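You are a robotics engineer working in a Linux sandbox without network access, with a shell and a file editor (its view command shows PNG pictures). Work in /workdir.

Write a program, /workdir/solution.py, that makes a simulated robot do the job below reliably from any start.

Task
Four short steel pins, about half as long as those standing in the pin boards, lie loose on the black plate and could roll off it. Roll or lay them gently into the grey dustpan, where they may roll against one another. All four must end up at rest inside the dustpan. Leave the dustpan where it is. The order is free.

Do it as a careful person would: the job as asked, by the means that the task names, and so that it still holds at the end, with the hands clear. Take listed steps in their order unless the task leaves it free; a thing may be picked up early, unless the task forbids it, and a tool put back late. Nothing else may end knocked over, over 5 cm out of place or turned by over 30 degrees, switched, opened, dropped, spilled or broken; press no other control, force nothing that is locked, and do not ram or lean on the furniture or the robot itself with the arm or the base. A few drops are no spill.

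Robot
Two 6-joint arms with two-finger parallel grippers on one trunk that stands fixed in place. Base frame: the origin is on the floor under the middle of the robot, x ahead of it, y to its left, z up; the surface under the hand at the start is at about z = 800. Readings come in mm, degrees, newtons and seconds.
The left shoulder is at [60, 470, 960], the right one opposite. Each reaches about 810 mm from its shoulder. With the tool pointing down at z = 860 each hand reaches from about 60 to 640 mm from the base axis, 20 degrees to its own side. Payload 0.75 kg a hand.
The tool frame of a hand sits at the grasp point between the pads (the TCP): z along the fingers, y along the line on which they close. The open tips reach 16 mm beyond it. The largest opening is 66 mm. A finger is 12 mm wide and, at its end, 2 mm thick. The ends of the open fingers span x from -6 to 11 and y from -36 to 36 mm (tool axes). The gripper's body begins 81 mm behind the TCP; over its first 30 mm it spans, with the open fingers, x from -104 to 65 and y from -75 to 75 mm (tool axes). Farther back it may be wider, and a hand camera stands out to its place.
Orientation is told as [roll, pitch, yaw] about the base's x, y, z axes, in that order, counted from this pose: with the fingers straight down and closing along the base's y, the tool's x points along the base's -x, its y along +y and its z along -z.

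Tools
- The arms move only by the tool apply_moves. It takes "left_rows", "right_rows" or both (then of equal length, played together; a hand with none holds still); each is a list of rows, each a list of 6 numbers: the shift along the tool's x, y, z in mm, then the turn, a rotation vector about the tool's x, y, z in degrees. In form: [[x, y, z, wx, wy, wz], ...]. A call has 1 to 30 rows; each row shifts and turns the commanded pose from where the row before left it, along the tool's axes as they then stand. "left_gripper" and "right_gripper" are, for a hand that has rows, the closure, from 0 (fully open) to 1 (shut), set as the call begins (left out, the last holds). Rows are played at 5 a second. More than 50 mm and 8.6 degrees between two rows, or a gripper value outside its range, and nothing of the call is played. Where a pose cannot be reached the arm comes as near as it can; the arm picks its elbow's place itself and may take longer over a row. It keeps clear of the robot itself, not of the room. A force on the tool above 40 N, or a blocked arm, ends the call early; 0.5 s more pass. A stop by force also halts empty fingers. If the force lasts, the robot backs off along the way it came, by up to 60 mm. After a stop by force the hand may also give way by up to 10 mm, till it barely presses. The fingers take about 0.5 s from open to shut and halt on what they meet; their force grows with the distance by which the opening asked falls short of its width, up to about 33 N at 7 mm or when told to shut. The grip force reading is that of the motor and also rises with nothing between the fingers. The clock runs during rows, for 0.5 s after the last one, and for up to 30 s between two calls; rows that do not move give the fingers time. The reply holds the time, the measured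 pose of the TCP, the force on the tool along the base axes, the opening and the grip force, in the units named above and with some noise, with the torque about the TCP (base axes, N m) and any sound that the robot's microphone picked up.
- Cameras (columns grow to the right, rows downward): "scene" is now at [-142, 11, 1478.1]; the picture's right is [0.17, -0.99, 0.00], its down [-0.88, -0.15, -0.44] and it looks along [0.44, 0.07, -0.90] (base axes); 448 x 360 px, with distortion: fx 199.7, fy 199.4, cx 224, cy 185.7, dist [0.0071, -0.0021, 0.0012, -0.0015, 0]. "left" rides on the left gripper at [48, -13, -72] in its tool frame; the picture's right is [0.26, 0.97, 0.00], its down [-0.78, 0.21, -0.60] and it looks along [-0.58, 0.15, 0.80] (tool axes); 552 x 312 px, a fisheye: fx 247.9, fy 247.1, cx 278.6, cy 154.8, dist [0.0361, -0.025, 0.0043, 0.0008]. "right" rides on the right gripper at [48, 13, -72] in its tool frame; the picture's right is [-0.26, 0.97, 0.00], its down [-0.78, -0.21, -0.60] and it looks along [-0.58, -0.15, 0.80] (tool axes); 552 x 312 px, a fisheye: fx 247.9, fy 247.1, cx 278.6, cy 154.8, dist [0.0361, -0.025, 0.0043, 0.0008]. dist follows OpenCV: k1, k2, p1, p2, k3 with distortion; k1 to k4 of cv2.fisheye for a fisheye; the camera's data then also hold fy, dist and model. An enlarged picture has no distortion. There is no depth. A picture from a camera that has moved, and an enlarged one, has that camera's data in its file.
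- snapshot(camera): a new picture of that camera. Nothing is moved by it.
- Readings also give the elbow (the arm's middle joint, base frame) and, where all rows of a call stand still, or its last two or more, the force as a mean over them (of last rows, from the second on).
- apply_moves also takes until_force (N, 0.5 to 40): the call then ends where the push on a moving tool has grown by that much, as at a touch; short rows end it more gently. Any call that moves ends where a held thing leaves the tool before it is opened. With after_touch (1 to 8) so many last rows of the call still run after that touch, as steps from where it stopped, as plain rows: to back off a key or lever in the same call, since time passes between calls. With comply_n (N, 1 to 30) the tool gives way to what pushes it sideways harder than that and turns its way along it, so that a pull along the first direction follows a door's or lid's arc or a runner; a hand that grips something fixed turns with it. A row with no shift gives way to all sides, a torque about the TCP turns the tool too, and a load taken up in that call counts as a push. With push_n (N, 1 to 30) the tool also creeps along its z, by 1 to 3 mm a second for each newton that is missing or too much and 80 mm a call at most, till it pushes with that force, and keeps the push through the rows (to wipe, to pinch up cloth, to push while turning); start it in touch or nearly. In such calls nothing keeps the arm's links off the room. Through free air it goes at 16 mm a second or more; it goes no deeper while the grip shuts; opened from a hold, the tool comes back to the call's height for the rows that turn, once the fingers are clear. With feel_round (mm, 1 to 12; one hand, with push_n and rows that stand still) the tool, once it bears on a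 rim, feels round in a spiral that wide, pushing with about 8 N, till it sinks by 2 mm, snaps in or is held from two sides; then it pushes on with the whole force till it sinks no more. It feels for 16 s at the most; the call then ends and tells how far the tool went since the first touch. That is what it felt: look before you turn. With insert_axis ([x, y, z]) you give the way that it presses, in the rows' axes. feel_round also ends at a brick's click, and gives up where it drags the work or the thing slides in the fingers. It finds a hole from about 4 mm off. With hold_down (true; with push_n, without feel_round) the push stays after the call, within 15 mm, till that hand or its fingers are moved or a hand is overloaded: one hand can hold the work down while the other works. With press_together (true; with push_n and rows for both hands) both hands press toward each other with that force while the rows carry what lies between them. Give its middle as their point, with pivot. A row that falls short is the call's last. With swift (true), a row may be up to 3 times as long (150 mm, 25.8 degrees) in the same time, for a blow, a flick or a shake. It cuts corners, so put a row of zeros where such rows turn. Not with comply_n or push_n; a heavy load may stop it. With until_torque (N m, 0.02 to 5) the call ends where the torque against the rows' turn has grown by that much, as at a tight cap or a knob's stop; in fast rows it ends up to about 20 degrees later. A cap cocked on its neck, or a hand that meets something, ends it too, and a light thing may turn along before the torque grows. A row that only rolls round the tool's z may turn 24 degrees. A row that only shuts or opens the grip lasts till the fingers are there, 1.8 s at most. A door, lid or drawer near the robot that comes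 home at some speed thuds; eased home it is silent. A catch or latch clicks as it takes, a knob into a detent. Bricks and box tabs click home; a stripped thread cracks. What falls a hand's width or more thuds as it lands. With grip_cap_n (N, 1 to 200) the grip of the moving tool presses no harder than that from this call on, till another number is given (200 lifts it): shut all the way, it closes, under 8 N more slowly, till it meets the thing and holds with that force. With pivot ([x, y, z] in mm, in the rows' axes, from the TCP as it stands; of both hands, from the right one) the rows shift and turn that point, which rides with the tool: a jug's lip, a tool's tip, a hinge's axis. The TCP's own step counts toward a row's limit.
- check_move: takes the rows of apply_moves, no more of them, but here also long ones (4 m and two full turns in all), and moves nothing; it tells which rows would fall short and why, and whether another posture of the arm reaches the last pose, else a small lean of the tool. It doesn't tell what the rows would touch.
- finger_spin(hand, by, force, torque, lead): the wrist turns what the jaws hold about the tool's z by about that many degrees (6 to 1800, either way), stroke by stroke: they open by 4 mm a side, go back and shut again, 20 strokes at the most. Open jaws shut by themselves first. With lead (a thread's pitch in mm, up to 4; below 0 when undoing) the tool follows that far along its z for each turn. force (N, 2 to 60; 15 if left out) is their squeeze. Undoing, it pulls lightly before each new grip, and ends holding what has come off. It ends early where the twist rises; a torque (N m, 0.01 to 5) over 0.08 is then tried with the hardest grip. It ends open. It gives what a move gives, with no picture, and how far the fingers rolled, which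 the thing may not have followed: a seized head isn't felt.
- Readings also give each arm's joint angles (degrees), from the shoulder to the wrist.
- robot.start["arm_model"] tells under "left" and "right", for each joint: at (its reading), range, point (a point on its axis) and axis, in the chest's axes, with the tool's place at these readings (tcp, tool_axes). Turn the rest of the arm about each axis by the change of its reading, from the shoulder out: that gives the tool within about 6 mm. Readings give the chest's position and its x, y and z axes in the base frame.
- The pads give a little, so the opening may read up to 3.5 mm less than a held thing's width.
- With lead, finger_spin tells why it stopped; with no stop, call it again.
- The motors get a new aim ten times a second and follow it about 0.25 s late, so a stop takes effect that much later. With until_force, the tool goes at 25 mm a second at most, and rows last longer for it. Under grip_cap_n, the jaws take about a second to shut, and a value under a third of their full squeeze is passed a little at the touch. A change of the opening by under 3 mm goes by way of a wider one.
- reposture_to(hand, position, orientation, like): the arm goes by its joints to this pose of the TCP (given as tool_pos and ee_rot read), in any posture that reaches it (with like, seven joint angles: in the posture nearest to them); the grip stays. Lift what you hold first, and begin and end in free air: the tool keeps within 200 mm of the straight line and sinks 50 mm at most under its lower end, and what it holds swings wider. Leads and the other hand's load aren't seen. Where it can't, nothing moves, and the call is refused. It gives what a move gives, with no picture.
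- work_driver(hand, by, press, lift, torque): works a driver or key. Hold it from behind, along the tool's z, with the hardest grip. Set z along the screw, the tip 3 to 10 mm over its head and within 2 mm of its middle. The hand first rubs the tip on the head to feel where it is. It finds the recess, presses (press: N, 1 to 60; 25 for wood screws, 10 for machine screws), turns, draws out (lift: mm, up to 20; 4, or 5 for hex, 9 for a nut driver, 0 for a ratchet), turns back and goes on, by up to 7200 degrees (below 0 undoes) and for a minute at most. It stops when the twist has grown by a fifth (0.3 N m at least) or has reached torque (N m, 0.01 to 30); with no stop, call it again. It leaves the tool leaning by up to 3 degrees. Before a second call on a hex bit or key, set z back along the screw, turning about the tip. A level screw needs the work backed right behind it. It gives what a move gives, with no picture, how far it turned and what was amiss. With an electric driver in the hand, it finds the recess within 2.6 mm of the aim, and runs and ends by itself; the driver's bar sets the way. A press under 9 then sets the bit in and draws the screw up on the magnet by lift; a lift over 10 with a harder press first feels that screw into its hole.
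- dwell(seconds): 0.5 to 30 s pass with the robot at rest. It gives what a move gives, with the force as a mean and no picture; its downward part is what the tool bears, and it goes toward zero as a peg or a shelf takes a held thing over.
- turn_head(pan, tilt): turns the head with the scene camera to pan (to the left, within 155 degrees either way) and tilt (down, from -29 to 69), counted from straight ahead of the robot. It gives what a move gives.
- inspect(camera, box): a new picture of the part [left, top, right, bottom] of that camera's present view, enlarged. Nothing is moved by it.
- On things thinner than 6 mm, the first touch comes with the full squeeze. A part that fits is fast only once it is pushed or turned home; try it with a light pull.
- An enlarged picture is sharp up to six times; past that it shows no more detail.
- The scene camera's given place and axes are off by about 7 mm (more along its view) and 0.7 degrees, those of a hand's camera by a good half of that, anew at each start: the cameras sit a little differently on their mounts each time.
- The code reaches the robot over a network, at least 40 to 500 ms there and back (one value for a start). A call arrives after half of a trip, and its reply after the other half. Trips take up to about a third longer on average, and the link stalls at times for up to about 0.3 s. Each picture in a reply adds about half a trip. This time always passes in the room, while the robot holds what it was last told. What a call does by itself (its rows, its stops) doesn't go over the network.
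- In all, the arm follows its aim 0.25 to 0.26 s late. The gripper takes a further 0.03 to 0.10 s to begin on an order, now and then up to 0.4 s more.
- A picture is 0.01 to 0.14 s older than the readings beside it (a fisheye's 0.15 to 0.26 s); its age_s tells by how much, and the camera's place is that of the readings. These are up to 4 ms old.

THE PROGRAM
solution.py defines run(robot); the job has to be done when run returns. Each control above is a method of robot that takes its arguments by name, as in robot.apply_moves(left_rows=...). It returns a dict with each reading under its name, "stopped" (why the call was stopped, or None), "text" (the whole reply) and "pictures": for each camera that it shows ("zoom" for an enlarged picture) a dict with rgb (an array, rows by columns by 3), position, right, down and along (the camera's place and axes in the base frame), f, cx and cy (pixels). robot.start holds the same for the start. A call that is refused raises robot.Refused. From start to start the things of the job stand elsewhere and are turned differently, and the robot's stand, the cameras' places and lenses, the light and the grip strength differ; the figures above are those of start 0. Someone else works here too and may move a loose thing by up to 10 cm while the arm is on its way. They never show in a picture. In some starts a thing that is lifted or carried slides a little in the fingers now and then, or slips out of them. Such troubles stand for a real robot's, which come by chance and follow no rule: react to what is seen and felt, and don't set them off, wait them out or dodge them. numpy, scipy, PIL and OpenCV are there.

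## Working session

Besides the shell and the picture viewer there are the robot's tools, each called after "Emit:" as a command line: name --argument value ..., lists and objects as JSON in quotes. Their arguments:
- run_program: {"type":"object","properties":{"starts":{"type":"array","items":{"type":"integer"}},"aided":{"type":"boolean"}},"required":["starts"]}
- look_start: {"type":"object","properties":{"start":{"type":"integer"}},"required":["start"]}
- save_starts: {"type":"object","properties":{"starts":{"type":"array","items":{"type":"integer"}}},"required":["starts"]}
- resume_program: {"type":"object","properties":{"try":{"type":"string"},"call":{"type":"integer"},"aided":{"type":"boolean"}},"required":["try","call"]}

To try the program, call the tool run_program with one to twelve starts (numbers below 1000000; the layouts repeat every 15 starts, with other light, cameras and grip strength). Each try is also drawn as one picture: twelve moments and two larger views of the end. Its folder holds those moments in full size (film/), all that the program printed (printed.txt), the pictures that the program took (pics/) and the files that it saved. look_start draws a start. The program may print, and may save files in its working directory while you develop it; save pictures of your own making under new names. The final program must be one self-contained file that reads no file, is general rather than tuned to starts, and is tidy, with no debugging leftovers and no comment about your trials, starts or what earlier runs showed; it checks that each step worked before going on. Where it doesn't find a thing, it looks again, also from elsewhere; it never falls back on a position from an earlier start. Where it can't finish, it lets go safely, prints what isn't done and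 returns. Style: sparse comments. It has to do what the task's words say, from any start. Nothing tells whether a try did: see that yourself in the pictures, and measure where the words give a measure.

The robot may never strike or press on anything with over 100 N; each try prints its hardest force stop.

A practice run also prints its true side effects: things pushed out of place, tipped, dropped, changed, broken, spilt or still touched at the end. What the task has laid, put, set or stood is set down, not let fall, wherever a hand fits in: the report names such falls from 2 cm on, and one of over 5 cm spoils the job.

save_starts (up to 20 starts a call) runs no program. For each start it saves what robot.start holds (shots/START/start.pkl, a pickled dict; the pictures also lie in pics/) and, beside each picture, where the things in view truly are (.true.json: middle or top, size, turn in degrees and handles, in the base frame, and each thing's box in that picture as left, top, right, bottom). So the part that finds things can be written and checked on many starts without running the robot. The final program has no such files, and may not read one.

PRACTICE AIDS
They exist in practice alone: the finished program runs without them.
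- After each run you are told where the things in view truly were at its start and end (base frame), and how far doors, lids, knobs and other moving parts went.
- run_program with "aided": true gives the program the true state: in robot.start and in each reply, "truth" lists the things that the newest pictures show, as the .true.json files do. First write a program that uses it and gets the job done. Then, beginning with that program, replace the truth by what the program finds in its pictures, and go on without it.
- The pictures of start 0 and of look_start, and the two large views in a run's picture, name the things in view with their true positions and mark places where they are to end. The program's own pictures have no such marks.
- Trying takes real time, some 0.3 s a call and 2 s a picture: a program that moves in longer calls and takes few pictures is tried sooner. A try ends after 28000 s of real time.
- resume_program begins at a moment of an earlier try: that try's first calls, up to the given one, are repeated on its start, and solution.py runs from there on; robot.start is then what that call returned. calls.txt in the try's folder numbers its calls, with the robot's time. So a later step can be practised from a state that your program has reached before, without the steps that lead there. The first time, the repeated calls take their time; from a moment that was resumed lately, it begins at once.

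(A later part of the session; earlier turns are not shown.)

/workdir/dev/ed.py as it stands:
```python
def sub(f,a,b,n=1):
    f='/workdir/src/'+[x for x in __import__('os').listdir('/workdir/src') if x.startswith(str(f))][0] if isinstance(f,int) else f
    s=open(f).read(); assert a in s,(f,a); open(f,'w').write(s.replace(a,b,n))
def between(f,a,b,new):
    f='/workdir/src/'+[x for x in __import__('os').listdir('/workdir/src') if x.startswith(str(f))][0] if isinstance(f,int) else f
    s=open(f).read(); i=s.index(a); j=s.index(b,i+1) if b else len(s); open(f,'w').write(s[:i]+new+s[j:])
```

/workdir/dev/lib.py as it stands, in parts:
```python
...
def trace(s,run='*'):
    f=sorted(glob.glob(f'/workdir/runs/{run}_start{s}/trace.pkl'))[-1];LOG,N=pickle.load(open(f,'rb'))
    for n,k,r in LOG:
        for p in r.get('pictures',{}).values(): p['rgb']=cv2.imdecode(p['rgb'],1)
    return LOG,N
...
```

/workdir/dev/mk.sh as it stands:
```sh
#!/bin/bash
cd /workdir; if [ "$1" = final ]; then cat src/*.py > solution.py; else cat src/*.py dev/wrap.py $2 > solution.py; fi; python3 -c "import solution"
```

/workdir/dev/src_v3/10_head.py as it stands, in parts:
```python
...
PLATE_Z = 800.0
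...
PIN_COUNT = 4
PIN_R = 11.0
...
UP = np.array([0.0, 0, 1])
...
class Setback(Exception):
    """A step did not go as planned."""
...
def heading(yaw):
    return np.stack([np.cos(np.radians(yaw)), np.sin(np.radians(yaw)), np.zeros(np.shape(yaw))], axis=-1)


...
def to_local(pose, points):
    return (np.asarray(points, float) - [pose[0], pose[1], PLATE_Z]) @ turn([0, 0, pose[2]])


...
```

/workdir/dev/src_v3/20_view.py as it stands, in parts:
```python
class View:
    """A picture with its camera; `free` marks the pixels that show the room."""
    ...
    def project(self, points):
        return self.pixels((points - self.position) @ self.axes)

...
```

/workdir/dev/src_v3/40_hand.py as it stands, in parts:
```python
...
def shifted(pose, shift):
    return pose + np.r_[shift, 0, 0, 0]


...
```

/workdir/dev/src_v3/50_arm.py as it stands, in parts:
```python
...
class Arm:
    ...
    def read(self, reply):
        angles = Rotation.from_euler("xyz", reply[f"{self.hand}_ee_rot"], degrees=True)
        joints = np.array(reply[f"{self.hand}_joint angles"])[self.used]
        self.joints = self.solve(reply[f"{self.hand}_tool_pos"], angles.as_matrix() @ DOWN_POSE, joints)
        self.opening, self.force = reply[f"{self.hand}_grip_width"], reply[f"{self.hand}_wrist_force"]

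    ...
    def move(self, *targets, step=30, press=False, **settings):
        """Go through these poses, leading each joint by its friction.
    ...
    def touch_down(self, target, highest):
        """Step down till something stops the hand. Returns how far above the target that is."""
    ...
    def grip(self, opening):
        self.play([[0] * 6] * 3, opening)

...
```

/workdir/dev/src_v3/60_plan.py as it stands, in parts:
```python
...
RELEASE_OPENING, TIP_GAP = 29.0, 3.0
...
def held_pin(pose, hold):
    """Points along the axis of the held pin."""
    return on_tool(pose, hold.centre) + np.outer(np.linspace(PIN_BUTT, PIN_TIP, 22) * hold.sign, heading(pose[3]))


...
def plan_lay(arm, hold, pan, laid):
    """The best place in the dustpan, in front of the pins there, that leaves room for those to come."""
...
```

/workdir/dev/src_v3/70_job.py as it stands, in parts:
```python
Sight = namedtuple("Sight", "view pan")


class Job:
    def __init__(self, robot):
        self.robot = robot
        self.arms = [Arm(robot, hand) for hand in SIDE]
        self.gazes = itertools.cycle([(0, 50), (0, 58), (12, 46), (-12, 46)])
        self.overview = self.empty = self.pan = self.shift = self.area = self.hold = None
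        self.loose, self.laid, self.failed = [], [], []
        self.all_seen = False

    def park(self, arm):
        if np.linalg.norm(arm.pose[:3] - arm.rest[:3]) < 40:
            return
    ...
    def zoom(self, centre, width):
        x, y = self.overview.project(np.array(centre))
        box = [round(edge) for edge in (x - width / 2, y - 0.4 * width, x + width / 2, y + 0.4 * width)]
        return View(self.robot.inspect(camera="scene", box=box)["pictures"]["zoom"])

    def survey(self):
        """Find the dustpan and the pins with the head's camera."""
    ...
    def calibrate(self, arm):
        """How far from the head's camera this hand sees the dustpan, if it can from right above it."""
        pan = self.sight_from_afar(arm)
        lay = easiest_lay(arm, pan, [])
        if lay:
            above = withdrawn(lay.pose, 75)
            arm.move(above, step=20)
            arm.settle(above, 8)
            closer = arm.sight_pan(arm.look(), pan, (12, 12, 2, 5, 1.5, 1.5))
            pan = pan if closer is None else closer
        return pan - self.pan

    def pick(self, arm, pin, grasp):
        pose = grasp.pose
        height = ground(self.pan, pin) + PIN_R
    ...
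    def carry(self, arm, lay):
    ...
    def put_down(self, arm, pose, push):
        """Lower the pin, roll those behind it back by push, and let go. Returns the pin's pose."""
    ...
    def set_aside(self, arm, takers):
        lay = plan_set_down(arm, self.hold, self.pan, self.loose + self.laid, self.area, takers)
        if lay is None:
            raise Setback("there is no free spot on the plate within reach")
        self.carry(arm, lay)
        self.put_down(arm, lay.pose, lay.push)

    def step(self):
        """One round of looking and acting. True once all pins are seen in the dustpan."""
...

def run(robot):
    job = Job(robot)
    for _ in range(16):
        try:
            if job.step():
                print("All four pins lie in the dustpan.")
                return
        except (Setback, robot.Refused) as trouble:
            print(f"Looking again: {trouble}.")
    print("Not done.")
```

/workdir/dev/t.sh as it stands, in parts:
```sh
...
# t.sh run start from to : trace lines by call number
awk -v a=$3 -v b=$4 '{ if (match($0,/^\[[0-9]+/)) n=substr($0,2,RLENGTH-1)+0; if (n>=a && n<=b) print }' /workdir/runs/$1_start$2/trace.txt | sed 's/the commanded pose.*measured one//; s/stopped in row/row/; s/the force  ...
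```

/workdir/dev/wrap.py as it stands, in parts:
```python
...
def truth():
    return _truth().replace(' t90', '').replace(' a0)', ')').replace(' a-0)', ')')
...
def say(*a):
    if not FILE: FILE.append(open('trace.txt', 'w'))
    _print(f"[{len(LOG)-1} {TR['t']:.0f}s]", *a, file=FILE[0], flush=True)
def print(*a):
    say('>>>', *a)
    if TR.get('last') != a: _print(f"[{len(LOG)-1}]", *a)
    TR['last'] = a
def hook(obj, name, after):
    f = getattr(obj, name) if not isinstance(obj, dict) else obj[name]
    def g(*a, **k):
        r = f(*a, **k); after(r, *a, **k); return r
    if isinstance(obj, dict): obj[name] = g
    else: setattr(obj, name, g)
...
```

View /workdir/runs/016_start12/film.png

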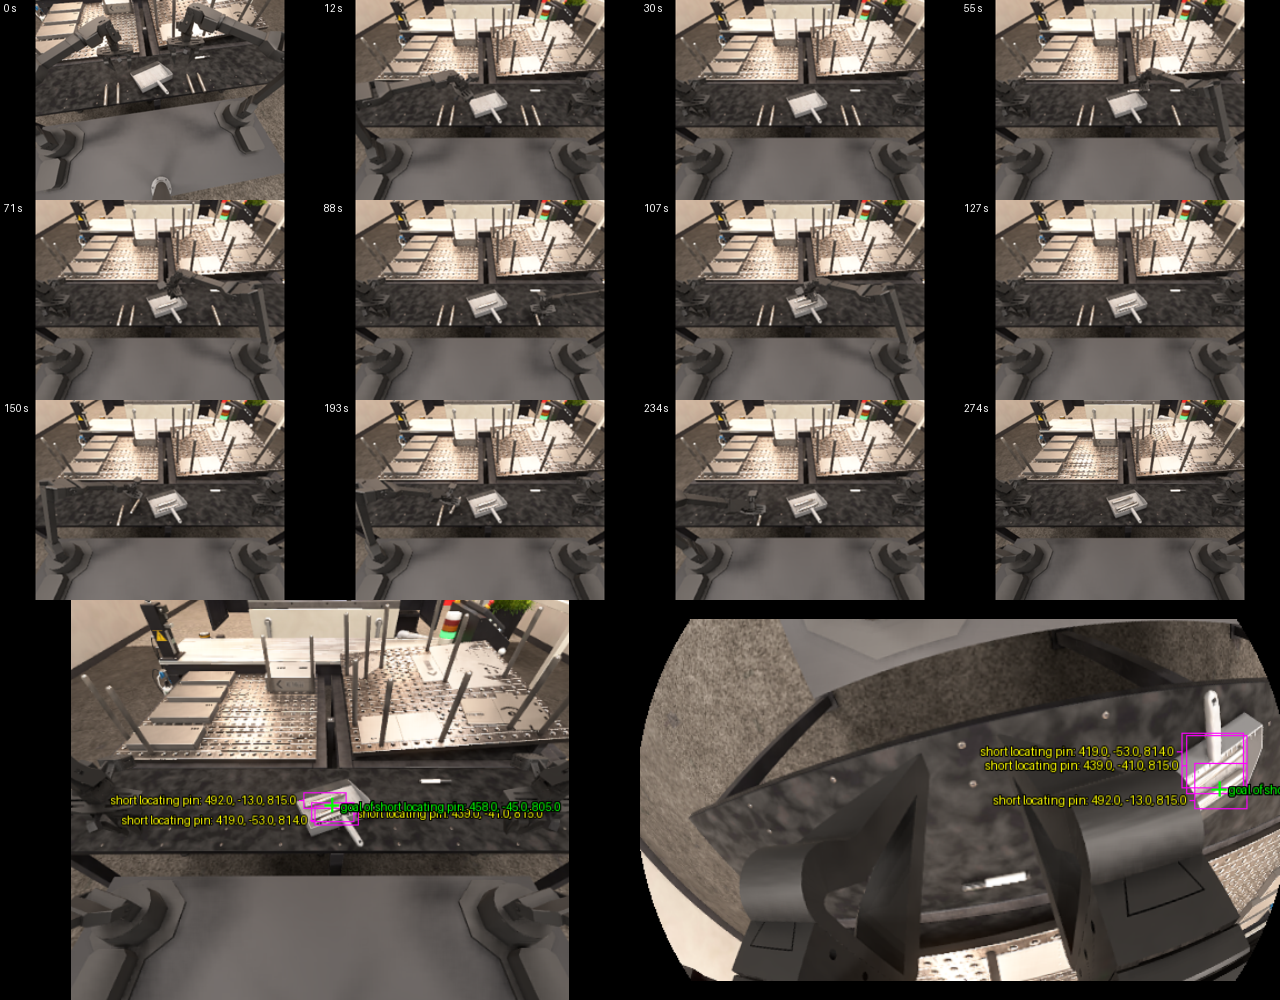

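```bash
cd /workdir; cat > /tmp/e.py <<'EOF'
exec(open('/workdir/dev/ed.py').read())
sub(70, '''        x, y = self.overview.project(np.array(centre))
        box = [round(edge) for edge in (x - width / 2, y - 0.4 * width, x + width / 2, y + 0.4 * width)]
        return View(self.robot.inspect(camera="scene", box=box)["pictures"]["zoom"])
''', '''        half = np.array([0.5, 0.4]) * width
        middle = np.clip(self.overview.project(np.array(centre)), half, self.overview.level.shape[::-1] - half)
        edges = [round(edge) for edge in (*(middle - half), *(middle + half))]
        return View(self.robot.inspect(camera="scene", box=edges)["pictures"]["zoom"])
''')
sub(70, '''        self.all_seen = False

''', '''        self.all_seen = False
        self.troubles = (Setback, robot.Refused, ValueError)

''')
sub(70, '''            pan = pan if closer is None else closer
        return pan - self.pan
''', '''            pan = pan if closer is None else closer
        if np.linalg.norm((pan - self.pan)[:2]) > 45:
            raise Setback("the dustpan is no longer where it was")
        return pan - self.pan
''')
between(70, '''def run(robot):''', None, '''    def let_go(self, arm):
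        """Lower the held pin right where it is, till it rests on something, and open."""
        drop = round(held_pin(arm.pose, self.hold)[:, 2].min() - PLATE_Z - PIN_R)
        with suppress(Stopped):
            arm.touch_down(shifted(arm.pose, -drop * UP), drop)
        arm.grip(RELEASE_OPENING)

    def give_up(self):
        for arm in self.arms:
            with suppress(*self.troubles):
                if arm.holding and self.hold:
                    self.set_aside(arm, self.arms)
            with suppress(*self.troubles):
                if arm.holding and self.hold:
                    self.let_go(arm)
                self.park(arm)
        with suppress(*self.troubles):
            self.survey()


def run(robot):
    job = Job(robot)
    for _ in range(ROUNDS):
        try:
            if job.step():
                break
        except job.troubles as trouble:
            print(f"Looking again: {trouble}.")
    else:
        job.give_up()
    if job.all_seen:
        print("All four pins lie in the dustpan.")
    elif len(job.laid) == PIN_COUNT:
        print("Not confirmed: four pins were laid, but not all of them show in the dustpan.")
    else:
        print(f"Not done: {PIN_COUNT - len(job.laid)} of the four pins did not get into the dustpan.")
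''')
sub(70, '''                    raise


    def let_go''', '''                    raise

    def let_go''')
sub(70, 'Sight = namedtuple("Sight", "view pan")\n', 'Sight = namedtuple("Sight", "view pan")\nROUNDS = 22\n')
EOF
python3 /tmp/e.py; dev/mk.sh; tail -60 src/70_job.py; python3 - <<'EOF'
import pickle,glob,numpy as np
np.set_printoptions(precision=1,suppress=True)
for f in sorted(glob.glob('/workdir/runs/01[456]*/trace.txt')):
    L=[l for l in open(f) if 'sight' in l and 'jerr' in l]
    S=[l for l in open(f) if 'SURVEY' in l][0]
    print(f.split('/')[3], S.split('SURVEY')[1].split('loose')[0], *[l.split('sight')[1].split('exp')[0] for l in L])
EOF
```

```text
            self.search()
        if not self.loose:
            if self.all_seen:
                return True
            self.overview = None
            raise Setback("a pin is not in sight")
        if self.area is None:
            x, y, _ = np.transpose(self.loose)
            self.area = (np.median(x) + 5, np.median(x) + 130), (min(y.min(), -200), max(y.max(), 200))
        task = plan_task(self.arms, self.pan, self.loose, self.laid, self.area, self.failed)
        if task is None:
            raise Setback("no pin can be grasped")
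        self.loose = [pin for pin in self.loose if pin is not task.pin]
        self.failed.append(task)
        self.pick(task.arm, task.pin, task.grasp)
        self.failed.pop()
        for tries_left in (2, 1, 0):
            try:
                self.set_aside(task.arm, [task.taker]) if task.relay else self.lay_in_pan(task.arm)
                return False
            except Stopped:
                if not (tries_left and task.arm.holding):
                    raise

    def let_go(self, arm):
        """Lower the held pin right where it is, till it rests on something, and open."""
        drop = round(held_pin(arm.pose, self.hold)[:, 2].min() - PLATE_Z - PIN_R)
        with suppress(Stopped):
            arm.touch_down(shifted(arm.pose, -drop * UP), drop)
        arm.grip(RELEASE_OPENING)

    def give_up(self):
        for arm in self.arms:
            with suppress(*self.troubles):
                if arm.holding and self.hold:
                    self.set_aside(arm, self.arms)
            with suppress(*self.troubles):
                if arm.holding and self.hold:
                    self.let_go(arm)
                self.park(arm)
        with suppress(*self.troubles):
            self.survey()


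def run(robot):
    job = Job(robot)
    for _ in range(ROUNDS):
        try:
            if job.step():
                break
        except job.troubles as trouble:
            print(f"Looking again: {trouble}.")
    else:
        job.give_up()
    if job.all_seen:
        print("All four pins lie in the dustpan.")
    elif len(job.laid) == PIN_COUNT:
        print("Not confirmed: four pins were laid, but not all of them show in the dustpan.")
    else:
        print(f"Not done: {PIN_COUNT - len(job.laid)} of the four pins did not get into the dustpan.")
014_start0  [477.8 -88.1  -5.6]   [475.  -84.4  -5.6]   [469.9 -92.4  -5.6]   [475.  -87.9  -5.6]   [472.1 -85.4  -5.6] 
014_start10  [ 529.6  -52.7 -105.6]   [ 527.3  -47.7 -105.6]   [ 537.9  -37.2 -105.6]   [ 532.6  -41.8 -105.6]   [ 534.9  -37.6 -105.6] 
014_start11  [545.3   1.8 -94.8]   [555.1   4.1 -94.8]   [557.4   6.2 -94.8]   [553.5  -1.3 -94.8]   [555.2   2.3 -94.8] 
014_start4  [ 358.4  133.  -180.8]   [ 364.3  143.  -180.8]   [ 371.3  142.7 -180.8]   [ 360.   140.3 -180.8]   None 
015_start1  [416.4  -4.5 166.2]   [413.5 -10.7 166.2]   [418.1 -10.3 166.2]   [416.2  -0.7 166.2]   [418.3   0.6 166.2] 
015_start3  [572.9 -25.2 -81.3]   [572.4 -31.1 -81.3]   [575.6 -28.2 -81.3]   [576.8 -26.1 -81.3]   [577.1 -23.7 -81.3] 
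015_start5  [ 470.2   -9.3 -144.1]   [ 470.9    2.2 -144.1]   [ 476.4    1.7 -144.1]   [ 467.4    4.4 -144.1]   [ 468.2    5.5 -144.1] 
015_start6  [468.7  76.1 161.1]   [472.5  84.8 161.1]   [474.8  83.  161.1]   [477.9  86.2 161.1]   [480.   87.9 161.1] 
015_start7  [542.4  60.   87.1]   [559.   62.1  87.1]   [561.1  56.4  87.1]   [554.4  61.1  87.1] 
015_start9  [444.7  61.6 171.8]   [456.9  62.6 171.8]   [458.   59.7 171.8]   [456.8  68.  171.8]   [459.8  69.1 171.8] 
016_start12  [457.9 -46.3  22.1]   [457.8 -43.6  22.1]   [456.6 -49.2  22.1]   [462.3 -45.2  22.1]   [459.2 -42.3  22.1] 
016_start13  [ 336.5 -116.2  169.9]   [ 351.7 -104.6  169.9]   [ 349.6 -111.4  169.9]   [ 345.9 -104.1  169.9]   [ 351.8 -103.9  169.9] 
016_start14  [519.3   9.5  -5.7]   [509.3  15.1  -5.7]   [506.1   7.9  -5.7]   [502.4  27.3  -5.7]   [504.8  20.6  -5.7] 
016_start17  [ 547.  -111.8    1. ]   [ 549.2 -112.9    1. ]   [ 551.  -109.6    1. ]   [ 549.4 -108.1    1. ] 
016_start20  [ 468.6   -8.9 -144.1]   [ 471.6    2.1 -144.1]   [ 476.4    1.9 -144.1]   [ 468.3    5.1 -144.1]   [ 468.4    6.5 -144.1] 
016_start23  [536.   23.5 -26.3]   [535.7  20.2 -26.3]   [530.5  13.  -26.3]   [531.9  19.7 -26.3]   [530.9  25.3 -26.3] 
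```

```bash
cd /workdir; cat > dev/h_rare.py <<'EOF'

# ---- rare path tests
PANS = np.array([(473,-88),(420,-5),(551,-114),(575,-26),(365,140),(469,3),(480,86),(556,57),(536,17),(458,66),(533,-38),(555,3),(458,-45),(346,-108),(507,10)])
def layout():
    P = [t for t in TR['truth'] if 'top' in t and t['name'] == 'dustpan'][0]
    return int(np.linalg.norm(PANS - P['top'][:2], axis=1).argmin())
_run2 = run
def run(robot):
    global ROUNDS, plan_lay
    TR['truth'] = robot.start['truth']; TR['t'] = 0
    L = layout(); C = {'n': 0}
    if L in (0, 4):
        ts = Job.take_stock
        Job.take_stock = lambda j, o, i: ts(j, [], i)
        hook(Job, 'search', lambda r, j: say('SEARCH', *j.loose, truth()))
    if L in (1, 12):
        pl = Job.lay_in_pan
        def lay_in_pan(j, arm):
            C['n'] += 1
            if C['n'] not in (1, 4): return pl(j, arm)
            lay = plan_lay(arm, j.hold, j.pan, j.laid)
            u = to_local(j.pan, held_pin(lay.pose, j.hold).mean(axis=0))[0]
            lay = lay._replace(pose=shifted(lay.pose, ((78 if C['n'] == 1 else 100) - u) * heading(j.pan[2])), push=np.zeros(3))
            j.carry(arm, lay); j.laid.append(j.put_down(arm, lay.pose, lay.push))
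        Job.lay_in_pan = lay_in_pan
    if L == 5:
        ROUNDS = 4
        def fail(j, arm, *a):
            if C['n'] == 0: arm.move(shifted(arm.pose, 40 * UP), step=7)
            C['n'] += 1
            raise Setback('test')
        Job.lay_in_pan = Job.set_aside = fail
    if L in (9, 7):
        sv = Job.survey
        def survey(j):
            j.overview = None; sv(j)
        Job.survey = survey
    _run2(robot)
EOF
dev/mk.sh dev dev/h_rare.py
```

```text
(no output)
```

Emit:
run_program --starts '[0,4,1,12,5,9,7]' --aided true

```text
start 0: the program ran to its end; ended at 796 s after 395 calls; force stops 0; side effects: none; picture: runs/017_start0/film.png
truly, at the start (base frame, mm): short locating pin middle [306.0, 250.0, 811.0], turned -90.0 degrees; dustpan top [473.0, -88.0, 805.0], turned -5.0 degrees; short locating pin middle [305.0, -250.0, 811.0], turned -90.0 degrees; short locating pin middle [306.0, 330.0, 811.0], turned -90.0 degrees; short locating pin middle [305.0, -330.0, 811.0], turned -90.0 degrees; dustpan middle [435.0, -85.0, 832.0], turned -5.0 degrees; locating pin middle [693.0, -197.0, 1010.0], turned -90.0 degrees
truly, at the end (base frame, mm): short locating pin middle [435.0, -71.0, 814.0], turned -11.0 degrees; dustpan top [473.0, -88.0, 805.0], turned -5.0 degrees; short locating pin middle [305.0, -250.0, 811.0], turned -90.0 degrees; short locating pin middle [408.0, -75.0, 814.0], turned 173.0 degrees; short locating pin middle [494.0, -88.0, 815.0], turned -5.0 degrees; marker pen middle [550.0, -420.0, 809.0], turned -90.0 degrees
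truly, parts that move: long blank flange turns from -100 (shut) to 100 (open) degrees: 0 at the start, 0 to 0 on the way, 0 at the end; long blank flange turns from -100 (shut) to 100 (open) degrees: -0 at the start, -0 to -0 on the way, -0 at the end
[131] Looking again: the pin is no longer where it was.
[312] Looking again: the right arm is out of reach.
[323] Looking again: the pin is no longer where it was.
[355] Looking again: the right arm is out of reach.
[374] Looking again: the pin is no longer where it was.
[395] Not done: 1 of the four pins did not get into the dustpan.
[395] END pan[473. -88.  -5.] in(-39,14,14 a-6) (305,-250,11) in(-66,7,14 a-2) in(21,2,15) maxF 27

start 4: the program ran to its end; ended at 406 s after 224 calls; force stops 0; side effects: none; picture: runs/017_start4/film.png
truly, at the start (base frame, mm): short locating pin middle [306.0, 300.0, 811.0], turned -90.0 degrees; dustpan top [365.0, 140.0, 805.0], turned 179.0 degrees; short locating pin middle [306.0, -200.0, 811.0], turned -90.0 degrees; short locating pin middle [306.0, 380.0, 811.0], turned -90.0 degrees; short locating pin middle [306.0, -280.0, 811.0], turned -90.0 degrees; dustpan middle [403.0, 139.0, 832.0], turned 179.0 degrees; locating pin middle [693.0, -147.0, 1010.0], turned -90.0 degrees
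truly, at the end (base frame, mm): short locating pin middle [433.0, 132.0, 814.0], turned 180.0 degrees; dustpan top [365.0, 140.0, 805.0], turned 179.0 degrees; short locating pin middle [326.0, 131.0, 815.0], turned -2.0 degrees; short locating pin middle [378.0, 134.0, 814.0], turned 179.0 degrees; short locating pin middle [356.0, 133.0, 815.0], turned -1.0 degrees; dustpan middle [403.0, 139.0, 832.0], turned 179.0 degrees; marker pen middle [550.0, -370.0, 809.0], turned -90.0 degrees
truly, parts that move: long blank flange turns from -100 (shut) to 100 (open) degrees: -0 at the start, -0 to -0 on the way, -0 at the end; long blank flange turns from -100 (shut) to 100 (open) degrees: 0 at the start, 0 to 0 on the way, 0 at the end
[140] Looking again: the pin is no longer where it was.
[177] Looking again: the left arm is out of reach.
[224] All four pins lie in the dustpan.
[224] END pan[365. 140. 179.] in(-68,7,14 a1) in(39,10,15 a-1) in(-13,6,14) in(9,7,15) maxF 26

start 1: the program ran to its end; ended at 640 s after 398 calls; force stops 0; side effects: none; picture: runs/017_start1/film.png
truly, at the start (base frame, mm): short locating pin middle [356.0, 300.0, 811.0], turned -90.0 degrees; dustpan top [420.0, -5.0, 805.0], turned 167.0 degrees; short locating pin middle [355.0, -200.0, 811.0], turned -90.0 degrees; short locating pin middle [356.0, 380.0, 811.0], turned -90.0 degrees; short locating pin middle [355.0, -280.0, 811.0], turned -90.0 degrees; dustpan middle [457.0, -13.0, 832.0], turned 167.0 degrees
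truly, at the end (base frame, mm): short locating pin middle [172.0, 131.0, 57.0], turned 59.0 degrees; dustpan top [417.0, -4.0, 805.0], turned 166.0 degrees; short locating pin middle [477.0, -4.0, 814.0], turned -14.0 degrees; short locating pin middle [393.0, 3.0, 815.0], turned 167.0 degrees; short locating pin middle [437.0, -9.0, 815.0], turned -14.0 degrees
[82] Looking again: the pin is no longer where it was.
[344] Looking again: the left arm is out of reach.
[357] Looking again: the pin is no longer where it was.
[375] Looking again: a pin is not in sight.
[392] Looking again: the fingers did not close on the pin.
[398] Not done: 1 of the four pins did not get into the dustpan.
[398] END pan[417.  -4. 166.] (172,131,-743 a149) in(-58,-15,14) in(25,-1,15 a1) in(-21,0,15) maxF 25

start 12: the program ran to its end; ended at 247 s after 169 calls; force stops 0; side effects: none; picture: runs/017_start12/film.png
truly, at the start (base frame, mm): short locating pin middle [356.0, 200.0, 811.0], turned -90.0 degrees; dustpan top [458.0, -45.0, 805.0], turned 22.0 degrees; short locating pin middle [356.0, -300.0, 811.0], turned -90.0 degrees; short locating pin middle [356.0, 280.0, 811.0], turned -90.0 degrees; short locating pin middle [356.0, -380.0, 811.0], turned -90.0 degrees; dustpan middle [423.0, -59.0, 832.0], turned 22.0 degrees
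truly, at the end (base frame, mm): short locating pin middle [704.0, 71.0, 811.0], turned 15.0 degrees; dustpan top [459.0, -45.0, 805.0], turned 22.0 degrees; short locating pin middle [418.0, -57.0, 814.0], turned -158.0 degrees; short locating pin middle [478.0, -20.0, 815.0], turned -159.0 degrees; short locating pin middle [448.0, -40.0, 815.0], turned 28.0 degrees
truly, parts that move: long blank flange turns from -100 (shut) to 100 (open) degrees: 0 at the start, 0 to 0 on the way, 0 at the end; long blank flange turns from -100 (shut) to 100 (open) degrees: -0 at the start, -0 to -0 on the way, -0 at the end
[24] Looking again: the pin is no longer where it was.
[43] Looking again: stopped in row 20 (right hand): the held thing left the tool; the commanded pose is now the measured one.
[169] All four pins lie in the dustpan.
[169] END pan[459. -45.  22.] (704,71,11 a105) in(-43,4,14) in(27,16,15 a-1) in(-8,9,15 a6) maxF 31

start 5: the program ran to its end; ended at 90 s after 56 calls; force stops 0; side effects: none; picture: runs/017_start5/film.png
truly, at the start (base frame, mm): short locating pin middle [406.0, 300.0, 811.0], turned -90.0 degrees; dustpan top [469.0, 3.0, 805.0], turned -144.0 degrees; short locating pin middle [406.0, -200.0, 811.0], turned -90.0 degrees; short locating pin middle [406.0, 380.0, 811.0], turned -90.0 degrees; short locating pin middle [406.0, -280.0, 811.0], turned -90.0 degrees; dustpan middle [500.0, 25.0, 832.0], turned -144.0 degrees
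truly, at the end (base frame, mm): short locating pin middle [407.0, 299.0, 811.0], turned -90.0 degrees; dustpan top [469.0, 3.0, 805.0], turned -144.0 degrees; short locating pin middle [406.0, -200.0, 811.0], turned -90.0 degrees; short locating pin middle [406.0, 380.0, 811.0], turned -90.0 degrees; short locating pin middle [406.0, -280.0, 811.0], turned -90.0 degrees
[34] Looking again: test.
[56] Not done: 4 of the four pins did not get into the dustpan.
[56] END pan[ 469.    3. -144.] (407,299,11) (406,-200,11) (406,380,11) (406,-280,11) maxF 20

start 9: the program ran to its end; ended at 238 s after 157 calls; force stops 0; side effects: none; picture: runs/017_start9/film.png
truly, at the start (base frame, mm): short locating pin middle [356.0, 250.0, 811.0], turned -90.0 degrees; dustpan top [458.0, 66.0, 805.0], turned 171.0 degrees; short locating pin middle [356.0, -250.0, 811.0], turned -90.0 degrees; short locating pin middle [356.0, 330.0, 811.0], turned -90.0 degrees; short locating pin middle [356.0, -330.0, 811.0], turned -90.0 degrees; dustpan middle [495.0, 60.0, 832.0], turned 171.0 degrees
truly, at the end (base frame, mm): short locating pin middle [444.0, 68.0, 815.0], turned 168.0 degrees; dustpan top [457.0, 66.0, 805.0], turned 171.0 degrees; short locating pin middle [496.0, 60.0, 814.0], turned 170.0 degrees; short locating pin middle [408.0, 72.0, 815.0], turned 171.0 degrees; short locating pin middle [471.0, 57.0, 815.0], turned 169.0 degrees
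[157] All four pins lie in the dustpan.
[157] END pan[457.  66. 171.] in(13,0,15 a-3) in(-39,-0,14 a-1) in(49,2,15) in(-15,7,15 a-2) maxF 24

start 7: the program ran to its end; ended at 419 s after 255 calls; force stops 0; side effects: none; picture: runs/017_start7/film.png
truly, at the start (base frame, mm): short locating pin middle [356.0, 250.0, 811.0], turned -90.0 degrees; dustpan top [556.0, 57.0, 805.0], turned 87.0 degrees; short locating pin middle [355.0, -250.0, 811.0], turned -90.0 degrees; short locating pin middle [356.0, 330.0, 811.0], turned -90.0 degrees; short locating pin middle [355.0, -330.0, 811.0], turned -90.0 degrees; dustpan middle [554.0, 19.0, 832.0], turned 87.0 degrees
truly, at the end (base frame, mm): short locating pin middle [543.0, -11.0, 814.0], turned 87.0 degrees; dustpan top [556.0, 57.0, 805.0], turned 87.0 degrees; short locating pin middle [550.0, 21.0, 814.0], turned -93.0 degrees; short locating pin middle [545.0, 58.0, 815.0], turned -94.0 degrees; short locating pin middle [557.0, 89.0, 815.0], turned -93.0 degrees
[55] Looking again: the pin is no longer where it was.
[255] All four pins lie in the dustpan.
[255] END pan[556.  57.  87.] in(-69,9,14) in(-36,4,14) in(0,11,15 a-1) in(32,1,15) maxF 30
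```

```bash
cd /workdir; for s in 0 1 12; do echo == $s; grep -E "TASK|>>>|SURVEY|SEARCH|STOP" runs/017_start$s/trace.txt | sed 's/  */ /g' | cut -c1-200; done
```

```text
== 0
[7 8s] SURVEY [477.8 -88. -5.6] loose laid 
[20 34s] SURVEY [471.1 -87.7 -5.6] loose laid 
[23 44s] SEARCH [300.5 336.1 -0.2] [300.5 256.8 0. ] pan[473. -88. -5.] (306,250,11) (305,-250,11) (306,330,11) (305,-330,11)
[23 44s] TASK left [300.5 256.8 0. ] cost66 [300.2 256.8 817.8 0. 0. 26. ] 44.0
[54 98s] SURVEY [471.1 -87.8 -5.6] loose laid [ 6. 16. 0.] 
[57 107s] SEARCH [300.5 336.1 -0.2] pan[473. -88. -5.] in(5,9,15) (305,-250,11) (306,330,11) (305,-330,11)
[57 107s] TASK left [300.5 336.1 -0.2] cost96 relay [303.2 336.1 816. -0.2 0. 0. ] 44.0
[88 154s] SURVEY [471.1 -87.8 -5.6] loose laid [ 6. 16. 0.] 
[93 168s] SEARCH [314.3 63.6 197.2] pan[473. -88. -5.] in(5,9,15) (305,-250,11) (305,57,11 a15) (305,-330,11)
[93 168s] TASK right [314.3 63.6 197.2] cost27 [314. 63.5 817.8 17.2 0. 26. ] 44.0
[126 224s] SURVEY [471.1 -87.7 -5.6] loose laid [-34. 16. 0.] [ 6. 16. 0.] 
[129 233s] SEARCH [192.8 544.4 91.5] pan[473. -88. -5.] in(4,9,15) (305,-250,11) in(-35,6,14) (305,-330,11)
[129 233s] TASK left [192.8 544.4 91.5] cost127 relay [194.3 547.2 819.9 91.5 10. 0. ] 44.0
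[131 237s] >>> Looking again: the pin is no longer where it was.
[135 242s] SURVEY [471.1 -87.7 -5.6] loose laid [-34. 16. 0.] [ 6. 16. 0.] 
[145 268s] SEARCH [ 296.5 -327.5 -0.2] [190.5 -2.5 89.2] [213.1 33.5 88. ] pan[473. -88. -5.] in(4,9,15) (305,-250,11) in(-35,6,14) (305,-330,11)
[145 268s] TASK right [ 296.5 -327.5 -0.2] cost34 [ 298.2 -327.5 817.1 -0.2 0. 10. ] 44.0
[177 323s] SURVEY [471.1 -87.7 -5.6] loose laid [-38.8 14.8 -6. ] [22. 0. 0.] [-68. -0. 0.] 
[187 348s] SEARCH [191.1 -3. 270. ] pan[473. -88. -5.] in(-39,14,14 a-6) (305,-250,11) in(-66,7,14 a-2) in(21,2,15)
[187 348s] TASK right [191.1 -3. 270. ] cost34 [191.1 -2.4 817.6 90. 0. 18. ] 44.0
[189 352s] >>> Looking again: the pin is no longer where it was.
[193 357s] SURVEY [471.1 -87.7 -5.6] loose laid [-38.8 14.8 -6. ] [22. 0. 0.] [-68. 0. 0.] 
[196 366s] SEARCH [193.8 539.5 91.2] pan[473. -88. -5.] in(-39,14,14 a-6) (305,-250,11) in(-66,7,14 a-2) in(21,2,15)
[196 366s] TASK left [193.8 539.5 91.2] cost130 relay [193.8 538.8 817.6 -88.8 0. 18. ] 44.0
[198 372s] >>> Looking again: the pin is no longer where it was.
[202 377s] SURVEY [471.1 -87.7 -5.6] loose laid [-38.8 14.8 -6. ] [22. -0. 0.] [-68. 0. 0.] 
[205 385s] SEARCH [193.3 539.5 91.5] pan[473. -88. -5.] in(-39,14,14 a-6) (305,-250,11) in(-66,7,14 a-2) in(21,2,15)
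[205 385s] TASK left [193.3 539.5 91.5] cost131 relay [193.3 539.8 817.8 -88.5 0. 26. ] 44.0
[207 391s] >>> Looking again: the pin is no longer where it was.
[211 395s] SURVEY [471.1 -87.7 -5.6] loose laid [-38.8 14.8 -6. ] [22. -0. 0.] [-68. 0. 0.] 
[221 421s] SEARCH [189.6 -6.5 269.2] pan[473. -88. -5.] in(-39,14,14 a-6) (305,-250,11) in(-66,7,14 a-2) in(21,2,15)
[221 421s] TASK right [189.6 -6.5 269.2] cost35 [189.6 -4.9 817.1 89.2 0. 10. ] 44.0
[223 425s] >>> Looking again: the pin is no longer where it was.
[227 430s] SURVEY [471.1 -87.7 -5.6] loose laid [-38.8 14.8 -6. ] [22. -0. 0.] [-68. 0. 0.] 
[230 439s] SEARCH [193.8 540.5 91.8] pan[473. -88. -5.] in(-39,14,14 a-6) (305,-250,11) in(-66,7,14 a-2) in(21,2,15)
[230 439s] TASK left [193.8 540.5 91.8] cost134 relay [201.6 551.7 819.8 91.8 10. 10. ] 31.0
[232 444s] >>> Looking again: the pin is no longer where it was.
[236 449s] SURVEY [471.1 -87.8 -5.6] loose laid [-38.8 14.8 -6. ] [22. -0. 0.] [-68. -0. 0.] 
[239 458s] SEARCH [193.8 539.5 91.2] pan[473. -88. -5.] in(-39,14,14 a-6) (305,-250,11) in(-66,7,14 a-2) in(21,2,15)
[239 458s] TASK left [193.8 539.5 91.2] cost134 relay [193.8 540.5 817.6 -88.8 0. 33. ] 44.0
[241 462s] >>> Looking again: the pin is no longer where it was.
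[245 467s] SURVEY [471.2 -87.7 -5.6] loose laid [-38.8 14.8 -6. ] [22. -0. 0.] [-68. -0. 0.] 
[248 477s] SEARCH [193.7 539.5 91.2] pan[473. -88. -5.] in(-39,14,14 a-6) (305,-250,11) in(-66,7,14 a-2) in(21,2,15)
[248 477s] TASK left [193.7 539.5 91.2] cost142 relay [195.2 542.2 819.9 91.2 10. 0. ] 44.0
[250 482s] >>> Looking again: the pin is no longer where it was.
[254 487s] SURVEY [471.1 -87.7 -5.6] loose laid [-38.8 14.8 -6. ] [22. -0. 0.] [-68. 0. 0.] 
[264 513s] SEARCH [191.2 37.5 86.5] [650.5 -59.7 182.2] [210.7 11.4 265.5] pan[473. -88. -5.] in(-39,14,14 a-6) (305,-250,11) in(-66,7,14 a-2) in(21,2,15)
[264 513s] TASK right [210.7 11.4 265.5] cost46 [217.3 12.6 817.1 85.5 0. 10. ] 31.0
[266 520s] >>> Looking again: the pin is no longer where it was.
[270 524s] SURVEY [471.1 -87.7 -5.6] loose laid [-38.8 14.8 -6. ] [22. 0. 0.] [-68. 0. 0.] 
[277 543s] SEARCH [ 217.8 -353.5 272.5] pan[473. -88. -5.] in(-39,14,14 a-6) (305,-250,11) in(-66,7,14 a-2) in(21,2,15)
[277 543s] TASK right [ 217.8 -353.5 272.5] cost45 [ 217.7 -350.8 816. 92.5 0. 0. ] 44.0
[279 548s] >>> Looking again: the pin is no longer where it was.
[283 553s] SURVEY [471.1 -87.7 -5.6] loose laid [-38.8 14.8 -6. ] [22. 0. 0.] [-68. -0. 0.] 
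[290 572s] SEARCH [ 220.5 -347. 273. ] [ 196.2 -294. 271.5] pan[473. -88. -5.] in(-39,14,14 a-6) (305,-250,11) in(-66,7,14 a-2) in(21,2,15)
[290 572s] TASK right [ 196.2 -294. 271.5] cost52 [ 189.7 -292.5 817.1 91.5 0. 10. ] 31.0
[292 577s] >>> Looking again: the pin is no longer where it was.
[296 582s] SURVEY [471.1 -87.7 -5.6] loose laid [-38.8 14.8 -6. ] [22. 0. 0.] [-68. -0. 0.] 
[306 607s] SEARCH [190.4 -0.5 89.5] [212.7 36.5 88.8] pan[473. -88. -5.] in(-39,14,14 a-6) (305,-250,11) in(-66,7,14 a-2) in(21,2,15)
[306 607s] TASK right [212.7 36.5 88.8] cost46 [220.9 35.7 820.3 88.8 10. 18. ] 31.0
[312 619s] STOP the right arm is out of reach [205.2 22.3 834.4 87.9 10.2 17.6] F [0.7, -0.7, 4.7] st470 pan[473. -88. -5.] in(-39,14,14 a-6) (305,-250,11) in(-66,7,14 a-2) in(21,2,15)
[312 619s] >>> Looking again: the right arm is out of reach.
[318 627s] SURVEY [471.1 -87.7 -5.6] loose laid [-38.8 14.8 -6. ] [22. 0. 0.] [-68. 0. 0.] 
[321 636s] SEARCH [193.6 543. 91.2] pan[473. -88. -5.] in(-39,14,14 a-6) (305,-250,11) in(-66,7,14 a-2) in(21,2,15)
[321 636s] TASK left [193.6 543. 91.2] cost146 relay [193.6 542.3 817.6 -88.8 0. 18. ] 44.0
[323 641s] >>> Looking again: the pin is no longer where it was.
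[327 646s] SURVEY [471.1 -87.7 -5.6] loose laid [-38.8 14.8 -6. ] [22. 0. 0.] [-68. 0. 0.] 
[334 666s] SEARCH [ 220. -346.5 273. ] [ 196. -294.5 271.8] pan[473. -88. -5.] in(-39,14,14 a-6) (305,-250,11) in(-66,7,14 a-2) in(21,2,15)
[334 666s] TASK right [ 220. -346.5 273. ] cost53 [ 226.4 -344.5 817.1 93. 0. 10. ] 31.0
[336 671s] >>> Looking again: the pin is no longer where it was.
[340 676s] SURVEY [471.1 -87.7 -5.6] loose laid [-38.8 14.8 -6. ] [22. 0. 0.] [-68. 0. 0.] 
[350 702s] SEARCH [190.3 -10. 89.5] [212.2 11.4 88.8] pan[473. -88. -5.] in(-39,14,14 a-6) (305,-250,11) in(-66,7,14 a-2) in(21,2,15)
[350 702s] TASK right [212.2 11.4 88.8] cost47 [220.4 9. 820.5 88.8 10. 26. ] 31.0
[355 712s] STOP the right arm is out of reach [207. 21.7 840.7 86.4 9.8 26.1] F [2.4, 3.4, 6.4] st441 pan[473. -88. -5.] in(-39,14,14 a-6) (305,-250,11) in(-66,7,14 a-2) in(21,2,15)
[355 712s] >>> Looking again: the right arm is out of reach.
[360 719s] SURVEY [471.1 -87.7 -5.6] loose laid [-38.8 14.8 -6. ] [22. -0. 0.] [-68. -0. 0.] 
[370 744s] SEARCH [190.1 -5. 89.5] [212.4 8.4 88.8] pan[473. -88. -5.] in(-39,14,14 a-6) (305,-250,11) in(-66,7,14 a-2) in(21,2,15)
[370 744s] TASK right [212.4 8.4 88.8] cost46 [218.9 11. 816. 88.8 0. 0. ] 31.0
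[374 752s] >>> Looking again: the pin is no longer where it was.
[379 759s] SURVEY [471.1 -87.7 -5.6] loose laid [-38.8 14.8 -6. ] [22. -0. 0.] [-68. 0. 0.] 
[389 784s] SEARCH [191.2 -2. 89.8] [213.9 30. 87.2] pan[473. -88. -5.] in(-39,14,14 a-6) (305,-250,11) in(-66,7,14 a-2) in(21,2,15)
[389 784s] TASK right [191.2 -2. 89.8] cost50 [184.7 0.7 816. 89.8 0. 0. ] 31.0
[391 790s] >>> Looking again: the pin is no longer where it was.
[395 794s] SURVEY [471.1 -87.7 -5.6] loose laid [-38.8 14.8 -6. ] [22. 0. 0.] [-68. -0. 0.] 
[395 794s] >>> Not done: 1 of the four pins did not get into the dustpan.
[395 794s] >>> END pan[473. -88. -5.] in(-39,14,14 a-6) (305,-250,11) in(-66,7,14 a-2) in(21,2,15) maxF 27
== 1
[7 7s] SURVEY [416.5 -4.8 166.2] loose [ 343.5 -200. -0.2] [ 342.5 -280.8 0. ] [350. 382.5 -0.8] [348.5 302.1 -1. ] laid 
[20 29s] SURVEY [418. -5. 166.2] loose [ 345. -200.4 -0.2] [ 344. -280.8 0. ] [351.5 382.1 -0.8] [350. 301.8 -0.8] laid 
[20 29s] TASK right [ 345. -200.4 -0.2] cost25 [ 345.7 -200.4 817.6 -0.2 0. 18. ] 44.0
[50 72s] SURVEY [418.1 -5. 166.2] loose [351.5 382.1 -0.8] [ 344. -280.6 0. ] [350. 301.8 -0.8] [345.3 4.6 256.2] laid 
[50 72s] TASK right [345.3 4.6 256.2] cost12 [345.5 5.3 821.1 76.2 0. 18. ] 44.0
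[78 111s] SURVEY [418.1 -4.9 166.2] loose [351.5 382.1 -0.8] [ 344. -280.6 0. ] [350. 301.8 -0.8] laid [-40. -8. -0.] 
[78 111s] TASK right [ 344. -280.6 0. ] cost30 [ 344.7 -280.6 817.6 0. 0. 18. ] 44.0
[82 118s] >>> Looking again: the pin is no longer where it was.
[87 122s] SURVEY [418.1 -4.9 166.2] loose [351.5 382.1 -0.8] [ 389.6 -361.9 348. ] [350. 301.8 -0.8] laid [-40. -8. 0.] 
[87 122s] TASK right [ 389.6 -361.9 348. ] cost38 [ 390.2 -362. 817.6 -12. 0. 18. ] 44.0
[120 172s] SURVEY [418.1 -4.9 166.2] loose [351. 382.5 -0.8] [350. 302.1 -1. ] laid [-66. -8. 0.] [-18. 8. 0.] 
[120 172s] TASK left [350. 302.1 -1. ] cost34 [351.7 302.1 817.1 -1. 0. 10. ] 44.0
[152 219s] SURVEY [418.2 -4.8 166.2] loose [351. 382.5 -0.8] laid [-66. -8. -0.] [-18. 8. -0.] [101.5 -7.5 0.3] 
[152 219s] TASK left [351. 382.5 -0.8] cost42 [352.7 382.5 817.1 -0.8 0. 10. ] 44.0
[185 265s] SURVEY [418.1 -4.9 166.2] loose laid [-66. -8. 0.] [-18. 8. 0.] [101.5 -7.6 0.3] [30.3 -8. 0.2] 
[195 285s] TASK left [194.1 -15.1 269. ] cost26 [194.1 -16.7 817.1 -91. 0. 10. ] 44.0
[197 290s] >>> Looking again: the pin is no longer where it was.
[201 294s] SURVEY [418.1 -4.9 166.2] loose laid [-66. -8. 0.] [-18. 8. 0.] [101.5 -7.6 0.3] [30.3 -8.1 0.2] 
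[208 308s] TASK right [ 181. -230.6 268. ] cost36 [ 181.1 -228.9 817.1 88. 0. 10. ] 44.0
[210 312s] >>> Looking again: the pin is no longer where it was.
[214 316s] SURVEY [418.1 -4.8 166.2] loose laid [-66. -8. 0.] [-18. 8. 0.] [101.5 -7.5 0.3] [30.3 -8. 0.2] 
[217 322s] TASK left [190.1 539.9 91.8] cost69 [191.5 542.7 819.9 91.8 10. 0. ] 44.0
[219 326s] >>> Looking again: the pin is no longer where it was.
[223 331s] SURVEY [418.1 -4.9 166.2] loose laid [-66. -8. 0.] [-18. 8. 0.] [101.5 -7.6 0.3] [30.3 -8.1 0.2] 
[230 346s] TASK right [ 201.7 -277. 269. ] cost52 [ 208.2 -275.5 817.1 89. 0. 10. ] 31.0
[234 352s] >>> Looking again: the pin is no longer where it was.
[239 358s] SURVEY [418.1 -4.9 166.2] loose laid [-66. -8. 0.] [-18. 8. 0.] [101.5 -7.6 0.3] [30.3 -8. 0.2] 
[253 387s] TASK right [ 186.9 -397. 267.8] cost59 [ 186.9 -397.7 817.6 -92.2 0. 18. ] 44.0
[255 391s] >>> Looking again: the pin is no longer where it was.
[259 395s] SURVEY [418.1 -4.9 166.2] loose laid [-66. -8. -0.] [-18. 8. -0.] [101.5 -7.6 0.3] [30.3 -8.1 0.2] 
[262 401s] TASK left [187.5 612.9 92.8] cost75 [189.2 614. 820.9 92.8 10. 10. ] 44.0
[264 406s] >>> Looking again: the pin is no longer where it was.
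[268 410s] SURVEY [418.1 -4.9 166.2] loose laid [-66. -8. -0.] [-18. 8. -0.] [101.5 -7.6 0.3] [30.3 -8.1 0.2] 
[275 426s] TASK right [ 224.9 -266.6 270.5] cost47 [ 231.4 -264.9 817.1 90.5 0. 10. ] 31.0
[277 432s] >>> Looking again: the pin is no longer where it was.
[281 436s] SURVEY [418.1 -4.9 166.2] loose laid [-66. -8. 0.] [-18. 8. 0.] [101.5 -7.6 0.3] [30.3 -8. 0.2] 
[288 451s] TASK right [ 201.5 -264.6 269.8] cost53 [ 205.8 -265.9 822.9 89.8 20. 18. ] 34.0
[290 456s] >>> Looking again: the pin is no longer where it was.
[294 460s] SURVEY [418.2 -4.8 166.2] loose laid [-66. -8. 0.] [-18. 8. 0.] [101.5 -7.5 0.3] [30.3 -8. 0.2] 
[301 476s] TASK right [ 179.9 -233.5 267.8] cost39 [ 179.9 -232.8 817.6 87.8 0. 18. ] 44.0
[303 480s] >>> Looking again: the pin is no longer where it was.
[307 484s] SURVEY [418.1 -4.9 166.2] loose laid [-66. -8. 0.] [-18. 8. 0.] [101.5 -7.6 0.3] [30.3 -8.1 0.2] 
[321 513s] TASK right [ 243. -548.7 276.2] cost61 [ 243.2 -550.4 817.1 -83.8 0. 10. ] 44.0
[323 517s] >>> Looking again: the pin is no longer where it was.
[327 521s] SURVEY [418.1 -4.9 166.2] loose laid [-66. -8. 0.] [-18. 8. 0.] [101.5 -7.5 0.3] [30.3 -8. 0.2] 
[334 535s] TASK right [ 181.6 -233. 268.2] cost41 [ 181.7 -230.3 816. 88.2 0. 0. ] 44.0
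[336 539s] >>> Looking again: the pin is no longer where it was.
[340 543s] SURVEY [418.2 -4.9 166.2] loose laid [-66. -8. 0.] [-18. 8. 0.] [101.5 -7.6 0.3] [30.3 -8.1 0.2] 
[343 550s] TASK left [190.7 542.4 90.8] cost71 [190.7 541.8 817.6 -89.2 0. 18. ] 44.0
[344 553s] STOP the left arm is out of reach [191.3 515.2 933.7 -71.4 -1.3 15.2] F [0.0, -3.3, 8.3] st226 pan[421. -5. 167.] (172,131,-743 a149) in(-69,-14,14) in(28,-1,15) in(-17,0,14 a-1)
[344 553s] >>> Looking again: the left arm is out of reach.
[348 556s] SURVEY [418.2 -4.9 166.2] loose laid [-66. -8. 0.] [-18. 8. 0.] [101.5 -7.6 0.3] [30.3 -8. 0.2] 
[355 573s] TASK right [ 201.5 -278.6 269.2] cost55 [ 209.8 -280.9 820.5 89.2 10. 26. ] 31.0
[357 578s] >>> Looking again: the pin is no longer where it was.
[361 582s] SURVEY [418.1 -4.9 166.2] loose laid [-66. -8. 0.] [-18. 8. 0.] [101.5 -7.6 0.3] [30.3 -8.1 0.2] 
[375 610s] >>> Looking again: a pin is not in sight.
[380 612s] SURVEY [418.6 -5. 166.2] loose [316.7 -13. 256.2] laid [-66. -8. 0.] [27. -0. 0.] [-18. 8. 0.] 
[380 612s] TASK left [316.7 -13. 256.2] cost14 [ 316.4 -14.6 820.6 -103.8 0. 10. ] 44.0
[392 631s] >>> Looking again: the fingers did not close on the pin.
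[398 639s] SURVEY [414.4 -4.5 165.9] loose laid [-57. -8. 0.] [25. -0. 0.] [-21. 8. 0.] 
[398 639s] >>> Not done: 1 of the four pins did not get into the dustpan.
[398 639s] >>> END pan[417. -4. 166.] (172,131,-743 a149) in(-58,-15,14) in(25,-1,15 a1) in(-21,0,15) maxF 25
== 12
[7 6s] SURVEY [457.9 -46.3 22.1] loose [ 349. -382.5 0. ] [350. 200. 0.] [350.5 280.8 0. ] [ 349. -302.9 0. ] laid 
[20 29s] SURVEY [458.2 -45.6 22.1] loose [351. 201.1 0. ] [ 350. -381.8 0. ] [ 349.5 -301.8 0. ] [351. 280.8 0. ] laid 
[20 29s] TASK right [ 349.5 -301.8 0. ] cost33 [ 351.2 -301.8 817.1 0. 0. 10. ] 44.0
[24 36s] >>> Looking again: the pin is no longer where it was.
[29 40s] SURVEY [458.2 -45.6 22.1] loose [351. 201.1 0. ] [ 350. -382.1 0.5] [351. 280.8 0. ] [ 434. -289.6 0. ] laid 
[29 40s] TASK right [ 434. -289.6 0. ] cost30 [ 434.7 -289.6 817.6 0. 0. 18. ] 44.0
[43 63s] STOP stopped in row 20 (right hand): the held thing left the tool; the commanded pose is now the measured one [ 576.9 -198.8 840.9 51.9 -4.8 17.2] F [13.3, 6.7, -0.6] st528 pan[458. -45. 22.]
[43 63s] >>> Looking again: stopped in row 20 (right hand): the held thing left the tool; the commanded pose is now the measured one.
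[48 68s] SURVEY [458.2 -45.6 22.1] loose [351. 201.1 0. ] [ 550.8 -217.6 33.8] [351. 280.8 0. ] [ 350. -382.1 0.5] laid 
[48 68s] TASK right [ 550.8 -217.6 33.8] cost24 [ 552.1 -216.7 817.1 33.8 0. 10. ] 44.0
[79 113s] SURVEY [458.3 -45.6 22.1] loose [351. 201.1 0. ] [351. 280.8 0. ] [ 350. -382.1 0.5] laid [-12. 0. 0.] 
[79 113s] TASK right [ 350. -382.1 0.5] cost42 [ 351.7 -382.1 817.1 0.5 0. 10. ] 44.0
[110 162s] SURVEY [458.2 -45.6 22.1] loose [351. 201.1 0. ] [351. 280.8 0. ] laid [-41. 8. 0.] [2. 0. 0.] 
[110 162s] TASK left [351. 201.1 0. ] cost35 [350.7 201.1 817.8 0. 0. 26. ] 44.0
[139 203s] SURVEY [458.3 -45.6 22.1] loose [350.5 281. 0.2] laid [-41. 8. 0.] [ 1. -0. 0.] [-68. 0. 0.] 
[139 203s] TASK left [350.5 281. 0.2] cost47 [350.2 281. 817.8 0.2 0. 26. ] 44.0
[169 246s] SURVEY [458.3 -45.6 22.1] loose laid [-41. 8. 0.] [-7.5 12.7 6. ] [29. 24. 0.] [-68. -0. 0.] 
[169 246s] >>> All four pins lie in the dustpan.
[169 246s] >>> END pan[459. -45. 22.] (704,71,11 a105) in(-43,4,14) in(27,16,15 a-1) in(-8,9,15 a6) maxF 31
```

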